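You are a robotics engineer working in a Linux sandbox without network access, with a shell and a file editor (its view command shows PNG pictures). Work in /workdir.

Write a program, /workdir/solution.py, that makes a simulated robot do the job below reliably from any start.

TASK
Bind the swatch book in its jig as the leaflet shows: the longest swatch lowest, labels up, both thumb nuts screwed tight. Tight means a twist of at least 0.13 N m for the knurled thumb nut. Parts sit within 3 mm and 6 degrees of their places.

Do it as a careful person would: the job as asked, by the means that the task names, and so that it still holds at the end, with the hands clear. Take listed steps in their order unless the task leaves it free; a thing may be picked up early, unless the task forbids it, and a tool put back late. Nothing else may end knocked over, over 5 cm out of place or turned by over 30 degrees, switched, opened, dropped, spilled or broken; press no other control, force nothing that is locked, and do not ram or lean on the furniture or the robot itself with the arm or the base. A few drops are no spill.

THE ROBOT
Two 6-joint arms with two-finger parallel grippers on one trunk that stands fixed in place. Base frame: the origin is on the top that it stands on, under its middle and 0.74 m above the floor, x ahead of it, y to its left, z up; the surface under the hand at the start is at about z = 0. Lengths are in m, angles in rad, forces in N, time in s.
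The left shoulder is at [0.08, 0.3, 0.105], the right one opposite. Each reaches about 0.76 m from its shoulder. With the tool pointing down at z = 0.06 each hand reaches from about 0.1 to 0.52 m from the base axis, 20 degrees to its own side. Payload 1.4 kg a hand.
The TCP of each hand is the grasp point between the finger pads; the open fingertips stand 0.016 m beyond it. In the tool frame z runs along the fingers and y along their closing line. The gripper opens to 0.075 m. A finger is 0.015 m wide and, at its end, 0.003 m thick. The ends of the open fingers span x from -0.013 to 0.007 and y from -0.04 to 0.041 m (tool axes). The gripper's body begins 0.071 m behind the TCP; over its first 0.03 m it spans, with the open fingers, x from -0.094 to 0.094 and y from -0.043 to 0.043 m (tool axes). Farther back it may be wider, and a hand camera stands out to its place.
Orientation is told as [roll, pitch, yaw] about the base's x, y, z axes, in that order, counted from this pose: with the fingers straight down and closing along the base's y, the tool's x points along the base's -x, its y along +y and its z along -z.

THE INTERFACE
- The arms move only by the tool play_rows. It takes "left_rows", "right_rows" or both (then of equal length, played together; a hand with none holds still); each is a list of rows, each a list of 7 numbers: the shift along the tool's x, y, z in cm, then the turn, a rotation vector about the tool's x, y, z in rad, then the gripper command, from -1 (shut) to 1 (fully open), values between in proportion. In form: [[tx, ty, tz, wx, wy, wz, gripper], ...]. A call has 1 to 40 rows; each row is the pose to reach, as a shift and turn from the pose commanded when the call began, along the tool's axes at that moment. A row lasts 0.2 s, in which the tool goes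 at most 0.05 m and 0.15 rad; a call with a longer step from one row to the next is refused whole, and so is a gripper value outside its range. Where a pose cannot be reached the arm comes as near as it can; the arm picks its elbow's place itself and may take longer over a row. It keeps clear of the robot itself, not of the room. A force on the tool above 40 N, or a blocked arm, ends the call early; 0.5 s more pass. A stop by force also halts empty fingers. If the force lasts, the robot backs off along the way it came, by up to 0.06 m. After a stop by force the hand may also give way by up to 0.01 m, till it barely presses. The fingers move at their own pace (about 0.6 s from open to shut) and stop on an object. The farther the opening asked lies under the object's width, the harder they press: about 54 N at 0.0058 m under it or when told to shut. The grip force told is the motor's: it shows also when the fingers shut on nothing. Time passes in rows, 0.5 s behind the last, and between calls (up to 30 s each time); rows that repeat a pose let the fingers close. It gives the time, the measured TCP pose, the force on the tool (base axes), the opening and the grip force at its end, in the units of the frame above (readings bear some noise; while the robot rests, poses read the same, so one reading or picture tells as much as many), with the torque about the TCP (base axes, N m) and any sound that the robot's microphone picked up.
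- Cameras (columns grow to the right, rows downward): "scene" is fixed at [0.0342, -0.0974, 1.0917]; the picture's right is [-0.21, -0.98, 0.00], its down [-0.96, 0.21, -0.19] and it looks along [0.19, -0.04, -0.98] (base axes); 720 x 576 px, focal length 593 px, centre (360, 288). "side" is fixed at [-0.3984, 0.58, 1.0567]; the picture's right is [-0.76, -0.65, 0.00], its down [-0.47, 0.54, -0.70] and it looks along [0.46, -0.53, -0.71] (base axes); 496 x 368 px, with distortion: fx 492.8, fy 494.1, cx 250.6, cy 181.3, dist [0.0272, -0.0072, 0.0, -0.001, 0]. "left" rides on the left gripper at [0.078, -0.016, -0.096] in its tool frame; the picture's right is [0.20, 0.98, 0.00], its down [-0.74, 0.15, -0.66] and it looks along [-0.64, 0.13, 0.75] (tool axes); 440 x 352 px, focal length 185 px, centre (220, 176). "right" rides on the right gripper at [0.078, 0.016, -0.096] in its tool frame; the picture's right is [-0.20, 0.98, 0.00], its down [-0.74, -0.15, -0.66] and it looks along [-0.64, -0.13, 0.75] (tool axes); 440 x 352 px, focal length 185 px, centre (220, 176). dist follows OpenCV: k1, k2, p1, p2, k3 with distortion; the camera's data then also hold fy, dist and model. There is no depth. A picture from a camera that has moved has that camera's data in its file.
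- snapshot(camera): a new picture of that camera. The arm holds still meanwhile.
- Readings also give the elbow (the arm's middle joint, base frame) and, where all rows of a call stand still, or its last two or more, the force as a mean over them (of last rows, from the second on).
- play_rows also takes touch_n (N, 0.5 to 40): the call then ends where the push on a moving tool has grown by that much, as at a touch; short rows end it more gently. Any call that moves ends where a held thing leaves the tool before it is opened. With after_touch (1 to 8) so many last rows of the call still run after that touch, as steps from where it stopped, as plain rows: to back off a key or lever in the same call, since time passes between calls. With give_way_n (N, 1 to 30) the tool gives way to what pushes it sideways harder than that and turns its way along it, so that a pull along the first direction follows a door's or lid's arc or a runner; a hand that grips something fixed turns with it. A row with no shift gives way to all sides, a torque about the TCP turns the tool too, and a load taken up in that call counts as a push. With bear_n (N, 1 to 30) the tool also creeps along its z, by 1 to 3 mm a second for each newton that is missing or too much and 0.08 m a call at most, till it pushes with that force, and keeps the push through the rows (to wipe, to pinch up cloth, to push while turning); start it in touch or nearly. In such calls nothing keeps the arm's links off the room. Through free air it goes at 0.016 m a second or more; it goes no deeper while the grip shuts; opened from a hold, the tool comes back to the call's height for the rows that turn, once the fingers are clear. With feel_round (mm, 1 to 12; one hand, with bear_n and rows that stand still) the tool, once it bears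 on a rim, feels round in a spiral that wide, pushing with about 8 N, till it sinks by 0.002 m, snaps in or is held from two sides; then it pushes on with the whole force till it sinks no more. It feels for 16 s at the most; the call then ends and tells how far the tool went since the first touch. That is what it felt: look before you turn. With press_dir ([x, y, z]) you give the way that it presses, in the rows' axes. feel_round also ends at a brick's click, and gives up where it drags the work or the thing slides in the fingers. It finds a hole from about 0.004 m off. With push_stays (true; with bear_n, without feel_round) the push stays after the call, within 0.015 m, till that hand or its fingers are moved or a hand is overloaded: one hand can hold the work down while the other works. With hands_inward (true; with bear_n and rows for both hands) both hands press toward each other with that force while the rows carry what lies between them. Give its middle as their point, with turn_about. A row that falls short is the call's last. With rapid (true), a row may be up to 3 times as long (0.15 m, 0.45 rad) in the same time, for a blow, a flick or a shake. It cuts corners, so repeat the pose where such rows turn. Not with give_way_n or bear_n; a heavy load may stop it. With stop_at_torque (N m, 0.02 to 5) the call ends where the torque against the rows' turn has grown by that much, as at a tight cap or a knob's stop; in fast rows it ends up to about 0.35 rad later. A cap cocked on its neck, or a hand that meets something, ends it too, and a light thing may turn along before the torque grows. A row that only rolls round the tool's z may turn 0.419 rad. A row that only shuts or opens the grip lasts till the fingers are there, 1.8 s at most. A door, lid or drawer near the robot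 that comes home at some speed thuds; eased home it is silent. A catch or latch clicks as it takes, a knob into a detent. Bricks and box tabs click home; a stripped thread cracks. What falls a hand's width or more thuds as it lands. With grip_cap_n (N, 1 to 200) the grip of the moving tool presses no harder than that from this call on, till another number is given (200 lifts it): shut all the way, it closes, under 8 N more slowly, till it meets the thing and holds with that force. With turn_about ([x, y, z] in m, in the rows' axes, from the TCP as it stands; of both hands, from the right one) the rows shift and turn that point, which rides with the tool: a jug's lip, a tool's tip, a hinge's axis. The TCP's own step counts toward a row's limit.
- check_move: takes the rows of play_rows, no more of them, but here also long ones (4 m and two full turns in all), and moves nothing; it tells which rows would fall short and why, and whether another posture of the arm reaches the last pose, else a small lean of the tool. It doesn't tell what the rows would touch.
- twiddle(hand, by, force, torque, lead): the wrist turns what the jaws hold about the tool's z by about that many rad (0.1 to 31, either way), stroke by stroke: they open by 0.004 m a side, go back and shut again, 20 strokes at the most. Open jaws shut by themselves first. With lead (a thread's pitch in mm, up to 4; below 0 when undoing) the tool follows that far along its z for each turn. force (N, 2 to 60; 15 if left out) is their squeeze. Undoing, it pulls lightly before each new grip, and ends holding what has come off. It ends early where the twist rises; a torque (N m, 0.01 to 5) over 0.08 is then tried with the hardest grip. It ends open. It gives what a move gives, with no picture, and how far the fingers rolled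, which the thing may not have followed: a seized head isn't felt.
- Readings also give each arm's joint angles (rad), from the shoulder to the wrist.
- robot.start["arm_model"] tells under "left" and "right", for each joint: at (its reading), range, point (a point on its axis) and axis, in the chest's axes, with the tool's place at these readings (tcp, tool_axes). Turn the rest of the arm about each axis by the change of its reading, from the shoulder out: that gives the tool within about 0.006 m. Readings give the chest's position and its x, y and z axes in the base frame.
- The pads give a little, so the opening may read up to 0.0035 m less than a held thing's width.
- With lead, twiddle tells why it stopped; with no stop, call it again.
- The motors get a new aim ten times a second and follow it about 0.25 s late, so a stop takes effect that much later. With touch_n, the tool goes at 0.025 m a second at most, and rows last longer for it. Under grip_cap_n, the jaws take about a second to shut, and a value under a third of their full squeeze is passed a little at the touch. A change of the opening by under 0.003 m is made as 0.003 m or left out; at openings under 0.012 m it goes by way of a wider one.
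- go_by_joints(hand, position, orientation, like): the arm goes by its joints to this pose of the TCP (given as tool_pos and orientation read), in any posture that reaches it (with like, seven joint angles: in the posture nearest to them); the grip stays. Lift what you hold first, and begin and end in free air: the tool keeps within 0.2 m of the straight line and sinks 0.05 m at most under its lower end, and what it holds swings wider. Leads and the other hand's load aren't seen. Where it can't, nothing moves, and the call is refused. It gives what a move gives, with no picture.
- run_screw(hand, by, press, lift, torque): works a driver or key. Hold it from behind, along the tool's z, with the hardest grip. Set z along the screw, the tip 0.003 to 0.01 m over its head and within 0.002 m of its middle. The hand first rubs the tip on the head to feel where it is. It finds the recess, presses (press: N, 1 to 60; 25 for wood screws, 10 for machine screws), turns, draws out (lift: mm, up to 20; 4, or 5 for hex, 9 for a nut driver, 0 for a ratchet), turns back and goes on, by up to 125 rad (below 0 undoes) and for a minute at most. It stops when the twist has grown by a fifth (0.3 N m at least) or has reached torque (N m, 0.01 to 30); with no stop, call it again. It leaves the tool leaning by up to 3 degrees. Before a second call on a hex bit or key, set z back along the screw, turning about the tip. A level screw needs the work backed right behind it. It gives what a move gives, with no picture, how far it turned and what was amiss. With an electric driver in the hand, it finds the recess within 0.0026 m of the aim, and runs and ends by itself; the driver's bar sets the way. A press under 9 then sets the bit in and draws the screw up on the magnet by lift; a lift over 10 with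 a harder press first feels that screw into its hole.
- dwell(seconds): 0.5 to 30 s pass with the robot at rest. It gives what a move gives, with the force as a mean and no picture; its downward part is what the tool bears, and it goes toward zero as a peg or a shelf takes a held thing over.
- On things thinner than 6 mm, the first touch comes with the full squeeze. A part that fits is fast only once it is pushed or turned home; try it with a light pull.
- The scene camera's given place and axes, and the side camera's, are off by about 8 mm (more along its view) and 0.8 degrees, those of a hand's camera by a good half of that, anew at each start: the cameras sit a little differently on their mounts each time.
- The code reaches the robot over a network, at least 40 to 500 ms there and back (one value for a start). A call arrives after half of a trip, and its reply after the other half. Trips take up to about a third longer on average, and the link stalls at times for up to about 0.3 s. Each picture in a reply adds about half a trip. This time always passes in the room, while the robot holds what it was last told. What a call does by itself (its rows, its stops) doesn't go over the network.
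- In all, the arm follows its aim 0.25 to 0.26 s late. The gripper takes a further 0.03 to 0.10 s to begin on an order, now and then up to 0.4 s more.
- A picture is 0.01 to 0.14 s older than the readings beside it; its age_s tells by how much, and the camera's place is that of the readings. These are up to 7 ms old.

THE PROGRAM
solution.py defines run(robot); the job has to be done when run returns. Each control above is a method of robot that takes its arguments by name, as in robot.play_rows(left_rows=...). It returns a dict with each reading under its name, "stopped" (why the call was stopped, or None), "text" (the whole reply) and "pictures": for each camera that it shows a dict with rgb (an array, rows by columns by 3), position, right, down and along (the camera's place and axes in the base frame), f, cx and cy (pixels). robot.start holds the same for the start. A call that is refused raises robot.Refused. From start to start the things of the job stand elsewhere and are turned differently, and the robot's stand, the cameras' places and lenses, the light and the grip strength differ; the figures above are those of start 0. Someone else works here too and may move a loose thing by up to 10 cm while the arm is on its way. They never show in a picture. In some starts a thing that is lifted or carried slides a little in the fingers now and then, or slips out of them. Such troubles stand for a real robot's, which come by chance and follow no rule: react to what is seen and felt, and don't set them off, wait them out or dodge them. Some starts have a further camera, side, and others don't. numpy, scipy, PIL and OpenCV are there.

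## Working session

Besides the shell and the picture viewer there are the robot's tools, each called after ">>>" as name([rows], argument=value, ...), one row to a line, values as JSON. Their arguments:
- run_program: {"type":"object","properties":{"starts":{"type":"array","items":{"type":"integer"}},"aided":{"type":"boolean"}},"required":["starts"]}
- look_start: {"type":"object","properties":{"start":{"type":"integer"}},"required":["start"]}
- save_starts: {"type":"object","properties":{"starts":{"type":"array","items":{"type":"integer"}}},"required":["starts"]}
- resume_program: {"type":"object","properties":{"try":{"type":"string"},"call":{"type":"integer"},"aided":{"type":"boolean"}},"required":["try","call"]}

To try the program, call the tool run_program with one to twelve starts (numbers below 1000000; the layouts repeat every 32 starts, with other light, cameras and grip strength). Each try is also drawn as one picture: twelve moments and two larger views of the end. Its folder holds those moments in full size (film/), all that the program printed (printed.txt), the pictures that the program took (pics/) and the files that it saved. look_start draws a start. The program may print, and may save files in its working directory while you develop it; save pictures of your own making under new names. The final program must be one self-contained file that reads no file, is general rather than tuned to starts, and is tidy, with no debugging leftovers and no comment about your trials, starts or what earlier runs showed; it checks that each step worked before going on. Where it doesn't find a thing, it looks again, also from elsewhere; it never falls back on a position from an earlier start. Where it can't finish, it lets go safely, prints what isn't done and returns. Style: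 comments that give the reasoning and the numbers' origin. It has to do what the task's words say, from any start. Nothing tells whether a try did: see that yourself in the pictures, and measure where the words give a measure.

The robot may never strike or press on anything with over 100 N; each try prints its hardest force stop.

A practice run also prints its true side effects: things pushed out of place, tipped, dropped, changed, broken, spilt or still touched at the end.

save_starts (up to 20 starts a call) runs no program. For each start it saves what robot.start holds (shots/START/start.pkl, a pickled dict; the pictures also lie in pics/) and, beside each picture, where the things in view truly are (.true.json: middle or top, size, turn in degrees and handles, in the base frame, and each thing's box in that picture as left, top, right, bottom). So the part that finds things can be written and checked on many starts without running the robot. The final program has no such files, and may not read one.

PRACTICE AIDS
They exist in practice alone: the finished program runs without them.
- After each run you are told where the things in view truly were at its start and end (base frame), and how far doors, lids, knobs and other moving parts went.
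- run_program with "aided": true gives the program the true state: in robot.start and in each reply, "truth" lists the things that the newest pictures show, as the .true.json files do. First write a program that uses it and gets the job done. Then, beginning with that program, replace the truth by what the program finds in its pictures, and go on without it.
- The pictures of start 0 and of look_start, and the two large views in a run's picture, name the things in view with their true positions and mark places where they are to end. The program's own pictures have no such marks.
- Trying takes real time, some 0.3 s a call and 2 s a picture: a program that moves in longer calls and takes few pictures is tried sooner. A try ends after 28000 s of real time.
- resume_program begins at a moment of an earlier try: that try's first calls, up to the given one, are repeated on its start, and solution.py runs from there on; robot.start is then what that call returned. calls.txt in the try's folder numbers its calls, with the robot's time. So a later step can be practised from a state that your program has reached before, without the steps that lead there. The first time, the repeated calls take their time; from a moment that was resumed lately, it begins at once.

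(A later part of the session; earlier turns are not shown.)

View /workdir/v/a.png

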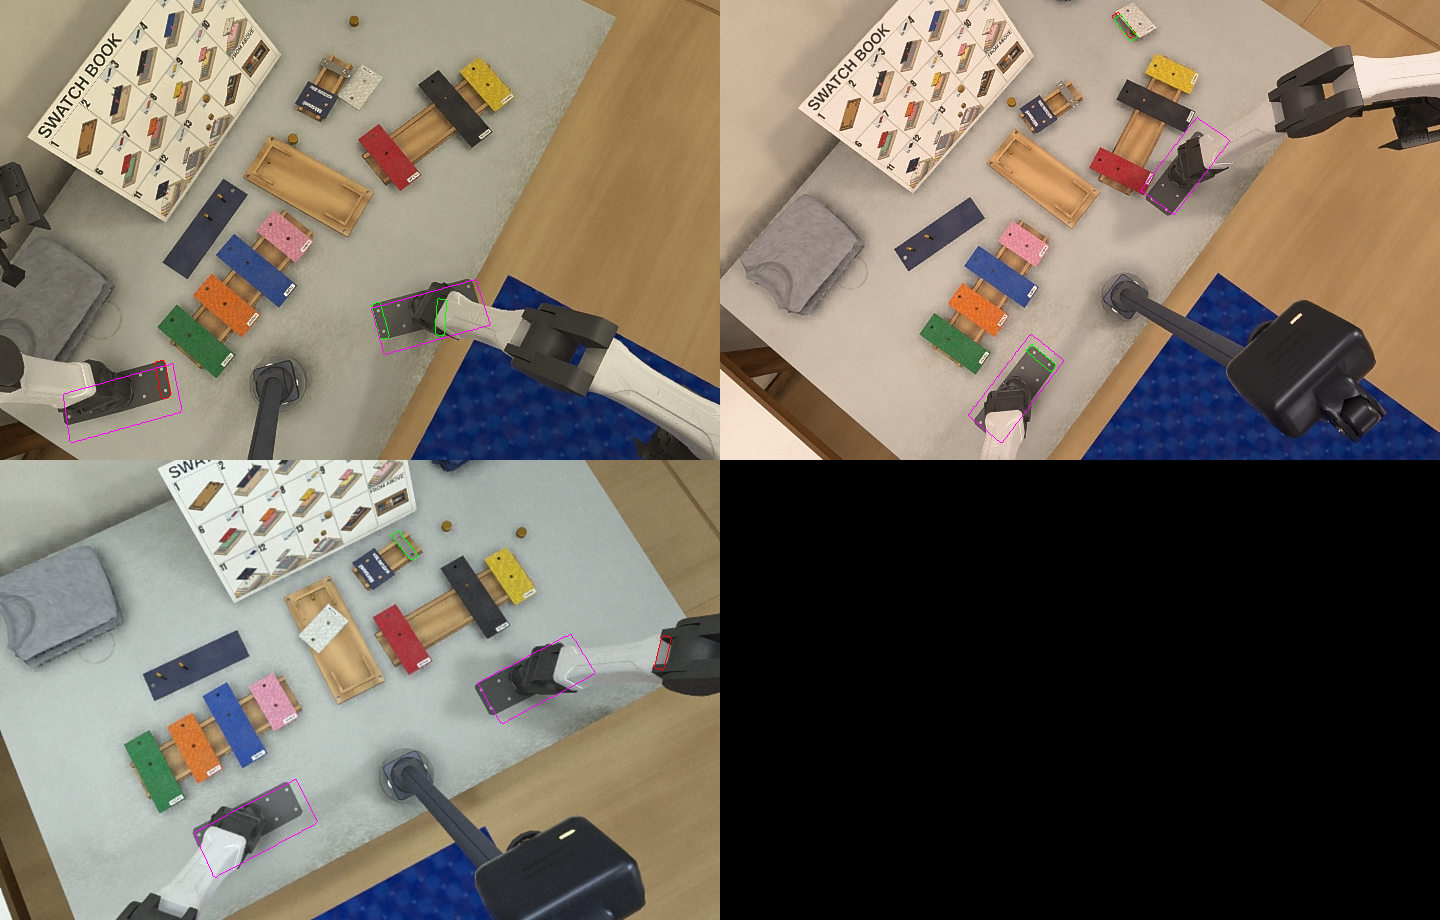

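```bash
cd /workdir; wc -l src/*.py; cat src/base.py src/view.py src/parts.py
```

```text
  221 src/arm.py
  123 src/base.py
   75 src/belief.py
   66 src/collect.py
   55 src/dev.py
  220 src/eyes.py
  593 src/job.py
  373 src/parts.py
  109 src/room.py
  108 src/view.py
 1943 total
from contextlib import suppress
from math import acos, asin, atan2, cos, hypot, pi, radians, sin

import cv2
import numpy as np
from scipy.spatial.transform import Rotation


def rot_x(a):
    c, s = cos(a), sin(a)
    return np.array([[1, 0, 0], [0, c, -s], [0, s, c]])


def rot_y(a):
    c, s = cos(a), sin(a)
    return np.array([[c, 0, s], [0, 1, 0], [-s, 0, c]])


def rot_z(a):
    c, s = cos(a), sin(a)
    return np.array([[c, -s, 0], [s, c, 0], [0, 0, 1]])


def rot(vector):
    return cv2.Rodrigues(np.asarray(vector, float))[0]


def rotvec(R):
    return Rotation.from_matrix(R).as_rotvec()


def pose(R=None, p=(0, 0, 0)):
    T = np.eye(4)
    if R is not None:
        T[:3, :3] = R
    T[:3, 3] = p
    return T


def flat(x, y, z, yaw=0.0):
    return pose(rot_z(yaw), (x, y, z))


def inv(T):
    return pose(T[:3, :3].T, -T[:3, :3].T @ T[:3, 3])


def apply(T, points):
    return np.asarray(points, float) @ T[:3, :3].T + T[:3, 3]


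def moved(T, d):
    """T shifted by d[:3] and turned about its own origin by d[3:], both in the outer axes."""
    return pose(rot(d[3:]) @ T[:3, :3], T[:3, 3] + d[:3])


def raised(T, dz):
    return pose(T[:3, :3], T[:3, 3] + [0, 0, dz])


def difference(A, B):
    """The d for which moved(B, d) is A."""
    return np.r_[A[:3, 3] - B[:3, 3], rotvec(A[:3, :3] @ B[:3, :3].T)]


def yaw_of(T):
    return atan2(T[1, 0], T[0, 0])


def wrap(a):
    return (a + pi) % (2 * pi) - pi


DOWN = np.diag([-1.0, 1.0, -1.0])
FLANGE = np.array([[0, 0, 1.0], [0, 1, 0], [-1, 0, 0]])
UPPER, FORE, BEND, LINK = 264.0, hypot(245, 60), atan2(60, 245), 74.0
TCP = np.array([44.0, 0.0, 166.3])
LOW = np.array([-2.58, -1.536, -1.536, -1.536, -1.536, -2.059])
HIGH = np.array([2.58, 2.059, 1.483, 1.536, 1.536, 2.059])


def chain(side, q):
    """Axis and place of each joint, and the tool's pose."""
    R = rot_z(q[0])
    axes, places = [R[:, 2], R[:, 1], R[:, 1], R[:, 1]], [np.array([60.0, 300.0 * side, 105.0])]
    places.append(places[-1] + 20 * R[:, 0])
    R = R @ rot_y(q[1])
    places.append(places[-1] + UPPER * R[:, 2])
    R = R @ rot_y(q[2])
    places.append(places[-1] + R @ [245.0, 0.0, 60.0])
    R = R @ rot_y(q[3])
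    places += [places[-1] + LINK * R[:, 0]] * 2
    axes.append(R[:, 2])
    R = R @ rot_z(q[4]) @ rot_x(q[5])
    axes.append(R[:, 0])
    R = R @ FLANGE
    return np.array(axes), np.array(places), pose(R, places[-1] + R @ TCP)


def forward(side, q):
    return chain(side, q)[2]


def inverse(side, T):
    """Joint angles for a tool pose, elbow up, ranges not checked; None if it is too far."""
    R = T[:3, :3]
    w = T[:3, 3] - R @ TCP - [60, 300 * side, 105]
    q0 = atan2(w[1], w[0])
    L = rot_z(-q0) @ R @ FLANGE.T
    pitch = atan2(-L[2, 0], L[0, 0])
    r, z = hypot(w[0], w[1]) - 20 - LINK * cos(pitch), w[2] + LINK * sin(pitch)
    d = hypot(r, z)
    if not 50 < d < UPPER + FORE - 1:
        return None
    up = atan2(z, r) + acos((UPPER ** 2 + d * d - FORE ** 2) / (2 * UPPER * d))
    q1 = pi / 2 - up
    q2 = BEND - atan2(z - UPPER * sin(up), r - UPPER * cos(up)) - q1
    return np.array([q0, q1, q2, pitch - q1 - q2, asin(np.clip(L[1, 0], -1, 1)), atan2(-L[1, 2], L[1, 1])])


def margin(q):
    """How far the joints are from the ends of their ranges."""
    return -1.0 if q is None else min((q - LOW).min(), (HIGH - q).min())


class View:
    """A picture with its camera, as an ideal pinhole."""

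    def __init__(self, picture, greys):
        self.focal = np.array([picture['f'], picture.get('fy') or picture['f']])
        self.centre = np.array([picture['cx'], picture['cy']]) - 0.5
        self.rgb = np.asarray(picture['rgb'], np.float32)
        self.hidden = np.zeros(self.rgb.shape[:2], np.uint8)
        if np.any(picture.get('dist')):
            K = np.array([[self.focal[0], 0, self.centre[0]], [0, self.focal[1], self.centre[1]], [0, 0, 1]])
            lens = np.array(picture['dist'], float)
            self.rgb = cv2.undistort(self.rgb, K, lens)
            self.hidden = (cv2.undistort(self.hidden + 255, K, lens) < 255).astype(np.uint8)
        self.hidden[:3] = self.hidden[-3:] = self.hidden[:, :3] = self.hidden[:, -3:] = 1
        axes = np.array([picture['right'], picture['down'], picture['along']]).T
        self.T = pose(Rotation.from_matrix(axes).as_matrix(), 1e3 * np.array(picture['position']))
        # The grey table fills most of the mid-bright, nearly colourless pixels: it is the white balance.
        pixels = self.rgb[::3, ::3].reshape(-1, 3)
        grey = (pixels.min(1) > 0.68 * pixels.max(1)) & (pixels.max(1) > 95)
        if grey.mean() > 0.1 or not greys:
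            greys.append(np.median(pixels[grey] if grey.any() else pixels, axis=0))
        # Tints: brightness, red against green and green against blue, as logarithms taken against the table.
        logs = np.log(cv2.GaussianBlur(self.rgb, (0, 0), 0.6) / np.median(greys, axis=0) + 0.08)
        self.tints = (logs @ np.array([[1 / 3, 1, 0], [1 / 3, -1, 1], [1 / 3, 0, -1]])).astype(np.float32)
        self.maps = {}
        self.trace = []  # dev

    def pixel(self, points):
        """Where points in the camera's frame show."""
        return points[..., :2] / np.maximum(points[..., 2:], 1.0) * self.focal + self.centre

    def shows(self, uv):
        h, w = self.hidden.shape
        return self.hidden[np.clip(uv[..., 1], 0, h - 1).astype(int), np.clip(uv[..., 0], 0, w - 1).astype(int)] == 0

    def sample(self, uv):
        return lookup(self.rgb, uv)

    def likeness(self, colours, shade):
        """Per pixel, near 1 for one of these tints. Shade and sheen thin a colour, so strong ones get more room."""
        key = (*colours, shade)
        if key not in self.maps:
            distance = np.inf
            for mean in np.array(colours, np.float32):
                spread = np.array([shade, 0.05 + 0.17 * abs(mean[1:]).max(), 0.06 + 0.2 * abs(mean[2])], np.float32)
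                distance = np.minimum(distance, (((self.tints - mean) / spread) ** 2).sum(2))
            self.maps[key] = 1 / (1 + (distance / 4) ** 2)
        return self.maps[key]

    def busy(self):
        """Per pixel, 1 within about 25 mm of a change of tint and 0 on the bare table."""
        if 'busy' not in self.maps:
            size = 2 * int(25 * self.focal[0] / max(self.T[2, 3], 100)) + 1
            window = np.ones((size, size), np.uint8)
            self.maps['busy'] = ((cv2.dilate(self.tints, window) - cv2.erode(self.tints, window)).max(2) > 0.2).astype(np.float32)
        return self.maps['busy']

    def hide(self, T, points, grow=2):
        """Marks what a convex thing at the pose T (camera frame) covers."""
        X = apply(T, points)
        if X[:, 2].max() < 10:
            return
        # Corners behind the lens are drawn forward along the thing till they are in front of it.
        front, behind = X[X[:, 2] >= 10], X[X[:, 2] < 10]
        cuts = [a + (b - a) * (a[2] - 10) / (a[2] - b[2]) for a in front for b in behind]
        hull = cv2.convexHull(np.round(self.pixel(np.array([*front, *cuts]))).astype(np.int32))
        cv2.fillConvexPoly(self.hidden, hull, 1)
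        cv2.polylines(self.hidden, [hull], True, 1, 2 * grow + 1)


def lookup(image, uv):
    """Bilinear samples of an image, for an array of places of any shape."""
    places = np.asarray(uv, np.float32).reshape(-1, 2)
    count = len(places)
    places = np.resize(places, (count // 1024 + 1, 1024, 2))
    values = cv2.remap(image, places, None, cv2.INTER_LINEAR, borderMode=cv2.BORDER_REPLICATE)
    return values.reshape((-1,) + image.shape[2:])[:count].reshape(np.shape(uv)[:-1] + image.shape[2:])


def find_edges(view, uv, normal, reach):
    """Offset of the colour step next to each point, along its normal, its strength and its bright side."""
    steps = np.arange(-reach - 2.5, reach + 2.6, 0.5)
    line = uv[:, None] + steps[:, None] * normal[:, None]
    along = normal[:, None, ::-1] * [-0.7, 0.7]
    profile = (view.sample(line - along) + view.sample(line) + view.sample(line + along)) / 3
    slope = np.linalg.norm(profile[:, 4:] - profile[:, :-4], axis=2)
    peak = (slope[:, 1:-1] >= slope[:, :-2]) & (slope[:, 1:-1] >= slope[:, 2:])
    # Among clear steps the nearest one wins, so that a stronger step further off does not capture the point.
    merit = peak * slope[:, 1:-1] / (slope[:, 1:-1] + 40) * np.exp(-0.5 * (steps[3:-3] / reach) ** 2)
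    rows, best = np.arange(len(uv)), merit.argmax(1)
    strength = slope[rows, best + 1] * (merit.max(1) > 0)
    # Lenses blur in linear light, so the step's middle is found there.
    window = np.clip(best[:, None] + np.arange(-2, 9), 0, len(steps) - 1)
    light = (profile[rows[:, None], window] / 255) ** 2.2
    before, after = light[:, :2].mean(1), light[:, -2:].mean(1)
    level = (light * ((after - before) / (after + before + 0.004) ** 2)[:, None]).sum(2)
    rise = level[:, 2:] - level[:, :-2]
    rise = np.maximum(rise - 0.35 * rise.max(1, keepdims=True), 0) + 1e-12
    bright = np.tanh(4 * (after - before).sum(1) / (after + before + 0.004).sum(1))
    return (rise * steps[window][:, 1:-1]).sum(1) / rise.sum(1), strength, bright


def nominal_mount(side):
    along = np.array([-0.6428, 0.1332 * side, 0.7544])
    right = np.array([along[1], -along[0], 0]) / hypot(*along[:2])
    return pose(Rotation.from_matrix(np.array([right, np.cross(along, right), along]).T).as_matrix(), (78.2, -16.2 * side, -96.5))


# ---------------------------------------------------------------------------------------------- parts
# A part's frame has its origin on its underside midway between the two holes, and x towards the binding end.
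HOLES = np.array([[-22.5, 0.0], [22.5, 0.0]])
POST_TOP = 49.6
JIG_TOP, FENCE, PIN_TOP, REST_TOP = 10.0, 5.8, 10.0, 12.0
BOOK_IN_JIG = flat(41.5, 0, JIG_TOP)
WHITE, NAVY, WOOD = [(0.2, 0.01, 0.0)], [(-0.66, -0.03, -0.24)], [(-0.08, 0.19, 0.29)]
BRASS = [(-0.58, 0.25, 0.97), (-0.15, 0.13, 0.75), (0.2, 0.0, 0.47)]


def box_rim(x0, x1, half, step):
    """Points round a rectangle, each with its outward normal: x, y, nx, ny."""
    corners = np.array([[x0, -half], [x1, -half], [x1, half], [x0, half], [x0, -half]], float)
    return np.vstack([line_rim(a, b, step) for a, b in zip(corners, corners[1:])])


def line_rim(a, b, step):
    length = np.linalg.norm(b - a)
    way = (b - a) / length
    at = np.linspace(2.5, length - 2.5, max(int(length / step), 3))
    return np.c_[a + at[:, None] * way, np.tile([way[1], -way[0]], (len(at), 1))]


def circle_rim(x, y, radius, count):
    a = np.arange(count) * 2 * pi / count
    return np.c_[x + radius * np.cos(a), y + radius * np.sin(a), np.cos(a), np.sin(a)]


def at_height(xy, z):
    return np.c_[np.asarray(xy, float)[:, :2], np.broadcast_to(z, len(xy))]


def grid(xs, ys):
    return np.array([(x, y) for x in xs for y in ys], float)


class Part:
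    """A flat part with two holes. Subclasses change the outline and the marks."""

    two_ended, spin = True, 1.0

    def __init__(self, name, x0, x1, width, thick, colours, shade=0.28):
        self.name, self.x0, self.x1, self.half, self.thick = name, x0, x1, width / 2, thick
        self.colours, self.shade = colours, shade
        # A part as grey as the table is told from it by its edges and holes alone.
        self.pale = colours[0][0] > -0.5 and np.abs(colours[0][1:]).max() < 0.1
        self.rim = box_rim(x0, x1, self.half, 4.0)
        self.bores, self.rings = [circle_rim(x, y, 3.6, 16) for x, y in HOLES], []
        self.face = grid(np.linspace(x0 + 20, x1 - 5, 8), np.array([-0.6, -0.3, 0.3, 0.6]) * self.half)
        self.spots = HOLES
        self.marks = []
        self.grips, self.reach_below = (0, -12, -30, -50), 1.5
        self.guides = at_height(HOLES, 0)

    def covers(self, T, points, room):
        """Which of the points lie over or under the part at the pose T."""
        x, y, _ = apply(inv(T), points).T
        return (x > self.x0 - room) & (x < self.x1 + room) & (np.abs(y) < self.half + room)

    def corners(self, top=None):
        xy = grid((self.x0, self.x1), (-self.half, self.half))
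        return np.vstack([at_height(xy, 0), at_height(xy, top or self.thick)])

    def hulls(self):
        return [self.corners()]

    def outline(self, eye):
        """Edge points, their directions and, where a side wall shows, the wall's upper edge."""
        def facing(rim):
            sight = eye[:2] - rim[:, :2]
            return (sight * rim[:, 2:]).sum(1) / np.hypot(*sight.T)

        # Seen at a slant a hole is a lens between its near upper and its far lower rim; the lens's corners are left out.
        walled = np.vstack([self.rim] + [(bore * [1, 1, -1, -1])[np.abs(facing(bore)) > 0.5] for bore in self.bores])
        rim = np.vstack([walled] + self.rings)
        upper = at_height(rim, self.thick)
        points = upper.copy()
        points[:len(walled)][facing(walled) > 0, 2] = 0
        return points, np.c_[-rim[:, 3], rim[:, 2], np.zeros(len(rim))], upper


class Swatch(Part):
    def __init__(self, name, length, colour, shade=0.28):
        super().__init__(name + ' swatch', 35.5 - length, 35.5, 54, 4, [colour], shade)
        self.marks = [(at_height(grid((self.x0 + 4, self.x0 + 10), (-20, -12, -4)), 4), WHITE)]


class Header(Part):
    two_ended = False

    def __init__(self):
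        super().__init__('header card', -35.5, 35.5, 56, 3, NAVY)
        self.grips = (0, -12, 12)
        self.face = np.vstack([grid(np.linspace(-12, 12, 5), (-6, 0, 6)), grid((-31, 31), np.linspace(-22, 22, 5))])


class Strip(Part):
    two_ended = False

    def __init__(self):
        super().__init__('binding strip', -34, 34, 18, 4, [(-0.1, 0.02, 0.0)], 0.5)
        self.grips = (0,)
        self.face = grid(np.linspace(-15, 15, 6), (-4, 0, 4))


class Posts(Part):
    """The board's brass posts, whose tips stay in sight when the swatches hide the board."""

    def __init__(self, foot):
        super().__init__('back board', -25, 25, 5, POST_TOP, BRASS)
        self.foot = foot

    def outline(self, eye):
        points, ways = [], []
        for x, y in HOLES:
            away = atan2(y - eye[1], x - eye[0])
            for a in (away + pi / 2, away - pi / 2):
                for z in np.linspace(self.foot + 3, POST_TOP - 1.5, 6):
                    points.append((x + 2.5 * cos(a), y + 2.5 * sin(a), z))
                    ways.append((0, 0, 1))
            for a in away + np.linspace(-0.7, 0.7, 4):
                points.append((x + 1.9 * cos(a), y + 1.9 * sin(a), POST_TOP))
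                ways.append((-sin(a), cos(a), 0))
        return np.array(points), np.array(ways, float), np.array(points)


class Board(Part):
    def __init__(self):
        super().__init__('back board', -142.5, 59.5, 60, 3.6, NAVY)
        self.spots = np.array([[49.5, 0.0]])
        self.bores = [circle_rim(*self.spots[0], 4.0, 16)]
        self.marks = [(at_height(HOLES, 46), BRASS)]
        self.grips, self.reach_below = (-40, -20, -60, -5, -78), 1.2
        self.guides = at_height(grid((-130, 49.5), (0,)), 0)

    def hulls(self):
        return [self.corners()] + [np.array([(x + dx, y + dy, z) for dx, dy in grid((-3, 3), (-3, 3)) for z in (0, POST_TOP)])
                                   for x, y in HOLES]

    def outline(self, eye):
        return [np.vstack(both) for both in zip(super().outline(eye), Posts(self.thick).outline(eye))]


class Nut(Part):
    # No picture tells how it is turned, so that angle is kept fixed.
    two_ended, spin = False, 0.001

    def __init__(self, name):
        # Under the hand its bright top mirrors the black gripper and turns brown.
        super().__init__(name, -9.85, 9.85, 19.7, 13, BRASS + [(-1.2, 0.24, 0.9)], 0.3)
        self.rim, self.bores, self.spots = circle_rim(0, 0, 9.85, 28), [], np.zeros((0, 2))
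        self.face = np.vstack([circle_rim(0, 0, 5.5, 8)[:, :2], [[0, 0]]])
        self.grips, self.reach_below, self.guides = (0,), -4.0, np.zeros((1, 3))

    def outline(self, eye):
        points, ways, _ = super().outline(eye)
        # Both rims are chamfered.
        points[:, 2] = np.clip(points[:, 2], 0.7, self.thick - 0.7)
        return points, ways, points


class Jig(Part):
    """Its frame has its origin under its middle, and x towards the pin."""

    two_ended = False

    def __init__(self):
        super().__init__('jig', -120.65, 120.65, 103.3, JIG_TOP, WOOD)
        self.spots = grid((-111.1, 111.1), (-45.2, 45.2))
        self.bores, self.rings = [], [circle_rim(x, y, 4.2, 12) for x, y in self.spots]
        self.face = grid(np.linspace(-100, 100, 12), (-44, 44))


class Leaflet(Part):
    """Its frame has its origin on the middle of its lower edge, and x up the sheet."""

    two_ended = False
    LEAN = atan2(265, 190)

    def __init__(self):
        super().__init__('leaflet', 0, 326, 420, 0.5, WHITE)
        self.rim = self.rim[self.rim[:, 0] < 130]
        self.bores, self.spots = [], np.zeros((0, 2))
        self.face = self.rim[:, :2] - 4 * self.rim[:, 2:]


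class Fingers:
    """The outline of the two fingers in the tool's frame."""

    # x, distance outwards from the pad, z: from the far foot of the pad over the tip to the back of the finger.
    LINE = np.array([[-44.6, 1.6, -29.8], [-6.1, -0.4, 13.6], [6.6, 0.1, 15.8],
                     [6.6, 3.0, 14.4], [6.9, 7.5, -12.2], [7.0, 21.4, -45.8]])
    HULL = np.vstack([LINE, [[-70, 0, -58], [8, -0.5, -60], [8, 25, -54], [8, 23, -75]]])

    def __init__(self, opening):
        self.opening = opening

    def both(self, points):
        return [points * [1, side, 1] + [0, side * self.opening / 2, 0] for side in (1, -1)]

    def outline(self, eye=None):
        points, ways = [], []
        for line, side in zip(self.both(self.LINE), (1, -1)):
            for a, b, count in zip(line, line[1:], (14, 3, 1, 6, 12)):
                points.append(a + np.linspace(0, 1, count + 2)[1:-1, None] * (b - a))
                ways.append(np.tile(side * (b - a) / np.linalg.norm(b - a), (count, 1)))
        return np.vstack(points), np.vstack(ways), np.vstack(points)


SWATCHES = [Swatch('black', 172, (-0.87, 0.02, -0.04)), Swatch('blue', 160, (-0.42, -0.26, -0.52)),
            Swatch('green', 148, (-0.58, -0.53, 0.35)), Swatch('red', 136, (-0.58, 0.94, -0.1)),
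            Swatch('orange', 124, (-0.35, 0.53, 0.6)), Swatch('yellow', 112, (-0.25, 0.14, 0.97)),
            Swatch('pink', 100, (0.02, 0.35, -0.16)), Swatch('white', 88, WHITE[0], 0.2)]
BOARD, POSTS, HEADER, STRIP, JIG, LEAFLET = Board(), Posts(0), Header(), Strip(), Jig(), Leaflet()
NUTS = [Nut('first thumb nut'), Nut('second thumb nut')]
STACK = SWATCHES + [HEADER, STRIP]
# Strong colours are found first and then left out, so that they can't be taken for the dull ones.
SEARCH_ORDER = SWATCHES[1:7] + [BOARD, SWATCHES[0], SWATCHES[7], HEADER, STRIP] + NUTS


# ---------------------------------------------------------------------------------------------- finding
def score(view, part, poses, gap=3.0):
    """How well the part fits the picture at each pose (camera frame): 0 to 1."""
    def seen(points):
        uv = view.pixel(np.einsum('nij,kj->nki', poses[:, :3, :3], points, optimize=True) + poses[:, None, :3, 3])
        return uv, view.shows(uv)

    def contrast(a, b):
        d = ((lookup(view.tints, a) - lookup(view.tints, b)) ** 2).sum(-1)
        return d / (d + 0.1 ** 2)

    def mean(values, ok, doubt, unseen):
        return ((values * ok).sum(1) + doubt * unseen) / (ok.sum(1) + doubt)

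    like = view.likeness(part.colours, part.shade)
    rim = part.rim[::max(len(part.rim) // 36, 1)]
    eye = inv(poses[0])[:3, 3] if isinstance(part, Nut) else None
    low = 0 if eye is None else part.thick * (((eye[:2] - rim[:, :2]) * rim[:, 2:]).sum(1) > 0)
    inner, ok_inner = seen(at_height(rim[:, :2] - gap * rim[:, 2:], part.thick))
    outer, ok_outer = seen(at_height(rim[:, :2] + gap * rim[:, 2:], part.thick - low))
    inside = lookup(like, inner)
    edge = inside * contrast(inner, outer)
    if not part.pale:
        edge *= 1 - 0.7 * lookup(like, outer)
    face, ok_face = seen(at_height(part.face, part.thick))
    total = 0.55 * mean(edge, ok_inner & ok_outer, 0.15 * len(rim), 0.2)
    total += 0.25 * mean(lookup(like, face), ok_face, 1, 0.2)
    weight = 0.8
    if len(part.spots):
        spot, ok_spot = seen(at_height(part.spots, part.thick))
        beside = [contrast(spot, seen(at_height(part.spots + way, part.thick))[0]) for way in ([-7, 0], [0, -6], [0, 6])]
        share = 0.35 if part.pale else 0.15
        total += share * mean(np.min(beside, axis=0), ok_spot, 0.2, 0.4)
        weight += share
    for points, colour in part.marks:
        mark, ok_mark = seen(points)
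        total += 0.12 * mean(lookup(view.likeness(colour, 0.45), mark), ok_mark, 0.2, 0.4)
        weight += 0.12
    return total / weight


def shaken(poses, steps):
    """Poses moved by steps along and about their own axes."""
    D = np.tile(np.eye(4), (len(steps), 1, 1))
    D[:, :3, :3] = Rotation.from_rotvec(steps[:, 3:]).as_matrix()
    D[:, :3, 3] = steps[:, :3]
    return poses @ D


def climb(view, part, poses, spread, rounds=12, tries=40):
    """Improves each pose by ever smaller random steps; returns scores and poses, best first."""
    rng = np.random.default_rng(0)
    for k in range(rounds):
        steps = rng.normal(size=(len(poses), tries, 6)) * spread * 0.8 ** k * rng.uniform(0.2, 1, (len(poses), tries, 1))
        steps[:, 0] = 0
        trial = shaken(np.repeat(poses, tries, 0), steps.reshape(-1, 6))
        scores = score(view, part, trial, 4.0 if k < rounds // 3 else 2.5).reshape(len(poses), tries)
        poses = trial[scores.argmax(1) + tries * np.arange(len(poses))]
    order = np.argsort(-scores.max(1))
    return scores.max(1)[order], poses[order]


def search(view, camera, part, z, around=None, radius=None, yaws=None, loose=False):
    """Looks for a part lying at about height z; returns (score, pose in the base frame) of the best places."""
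    step = 4.0 if part.half < 12 else 7.0
    if around is None:
        middles = grid(np.arange(-40, 760, step), np.arange(-800, 800, step))
    else:
        middles = grid(np.arange(-radius, radius + 1, step), np.arange(-radius, radius + 1, step))
        middles = middles[np.hypot(*middles.T) <= radius] + around[:2]
    to_camera = inv(camera)
    # A place is worth a try if the colour there is right, or if it is out of sight and the rest may show.
    ring = middles[:, None] + circle_rim(0, 0, 0.5 * part.half, 6)[:, :2]
    uv = view.pixel(apply(to_camera, np.dstack([ring, np.full(ring.shape[:2], z + part.thick)])))
    ok = view.shows(uv)
    keep = (np.where(ok, lookup(view.likeness(part.colours, part.shade), uv), 0.5 * (around is not None)).mean(1) > 0.3)
    if part.pale:
        keep &= np.where(ok, lookup(view.busy(), uv), 1).mean(1) > 0.5
    middles = middles[keep]
    if yaws is None:
        yaws = [0.0] if isinstance(part, Nut) else np.arange(0, pi, min(0.26, 16 / (part.x1 - part.x0)))
        ends = (0, pi) if part.two_ended else (0,)
    else:
        ends = (0,)
    if not len(middles):
        return []
    from_middle = flat(-(part.x0 + part.x1) / 2, 0, 0)
    scores, turns = np.zeros(len(middles)), np.zeros(len(middles))
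    for yaw in yaws:
        for first in range(0, len(middles), 4000):
            some = slice(first, first + 4000)
            poses = np.tile(flat(0, 0, z, yaw), (len(middles[some]), 1, 1))
            poses[:, :2, 3] = middles[some]
            trial = score(view, part, to_camera @ poses @ from_middle, step * 0.7)
            turns[some] = np.where(trial > scores[some], yaw, turns[some])
            scores[some] = np.maximum(trial, scores[some])
    starts = []
    while len(starts) < 14 * len(ends) and scores.max() > 0.1:
        k = scores.argmax()
        starts += [to_camera @ flat(*middles[k], z, turns[k] + end) @ from_middle for end in ends]
        scores[np.hypot(*(middles - middles[k]).T) < 1.6 * step] = 0
    if not starts:
        return []
    tilt = 0.1 if loose else 0.0
    scores, poses = climb(view, part, np.array(starts), np.array([5, 5, 60 * tilt, tilt, tilt, 0.1 * (len(part.spots) > 0)]))
    return [(s, camera @ T) for s, T in zip(scores, poses)]


class Fit:
    """Moves the pose T (camera frame) till the shape's outline lies on the picture's edges.

    It holds the pose, the information H and the gradient g that the edges give there, and how well they agree."""

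    def __init__(self, view, shape, T, prior, covariance, reaches=(4, 3, 2, 1.5)):
        self.agree = 0.0
        # A seventh unknown is how far blur and sharpening shift every edge to its bright side: about 0.2 px.
        stiffness = np.pad(np.linalg.inv(covariance), (0, 1))
        bias = 0.0
        for reach in reaches:
            points, ways, upper = shape.outline(inv(T)[:3, 3])
            X = apply(T, points)
            uv = view.pixel(X)
            ok = view.shows(uv) & (X[:, 2] > 20)
            if ok.sum() < 10:
                return
            points, uv = points[ok], uv[ok]
            tangent = view.pixel(X[ok] + 0.1 * ways[ok] @ T[:3, :3].T) - uv
            normal = tangent[:, ::-1] * [-1, 1] / (np.linalg.norm(tangent, axis=1, keepdims=True) + 1e-9)
            offset, strength, bright = find_edges(view, uv, normal, reach)
            # A side wall a pixel or two wide blurs into the edge, and a faint edge is noisy.
            wall = np.abs(((view.pixel(apply(T, upper[ok])) - uv) * normal).sum(1))
            sigma = np.sqrt(0.25 ** 2 + (0.5 * np.minimum(wall, 2)) ** 2 + (5 / (strength + 1e-3)) ** 2)
            found = uv + offset[:, None] * normal
            for _ in range(3):
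                X = apply(T, points)
                miss = ((view.pixel(X) - found) * normal).sum(1) + bias * bright
                pull = normal * view.focal / X[:, 2:]
                pull = np.c_[pull, -(pull * X[:, :2]).sum(1) / X[:, 2]]
                J = np.c_[pull, np.cross(X - T[:3, 3], pull), bright]
                weight = 1 / sigma ** 2 / (1 + (miss / (sigma * reach / 1.5)) ** 2) ** 2
                H, g = J.T @ (J * weight[:, None]), -J.T @ (weight * miss)
                H[6, 6] += 0.2 ** -2
                g[6] -= bias * 0.2 ** -2
                step = np.linalg.solve(H + stiffness, g + stiffness @ np.r_[difference(prior, T), 0])
                T, bias, g = moved(T, step[:6]), bias + step[6], g - H @ step
        self.T, self.H, self.g = T, H[:6, :6] - np.outer(H[6, :6], H[6, :6]) / H[6, 6], g[:6] - H[6, :6] * g[6] / H[6, 6]
        # Edges along and across the part are counted apart: a card slid lengthwise still fits its long sides.
        good = (np.abs(miss) < 0.4 + 1.2 * np.minimum(sigma, 1)) & (strength > 8)
        shares = np.c_[ways[ok, 1] ** 2, 1 - ways[ok, 1] ** 2]
        self.agree = ((good @ shares + 3 * good.mean()) / (shares.sum(0) + 3)).min()
        view.trace.append((shape, view.pixel(apply(T, points)), good, miss, bias, points))  # dev
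```

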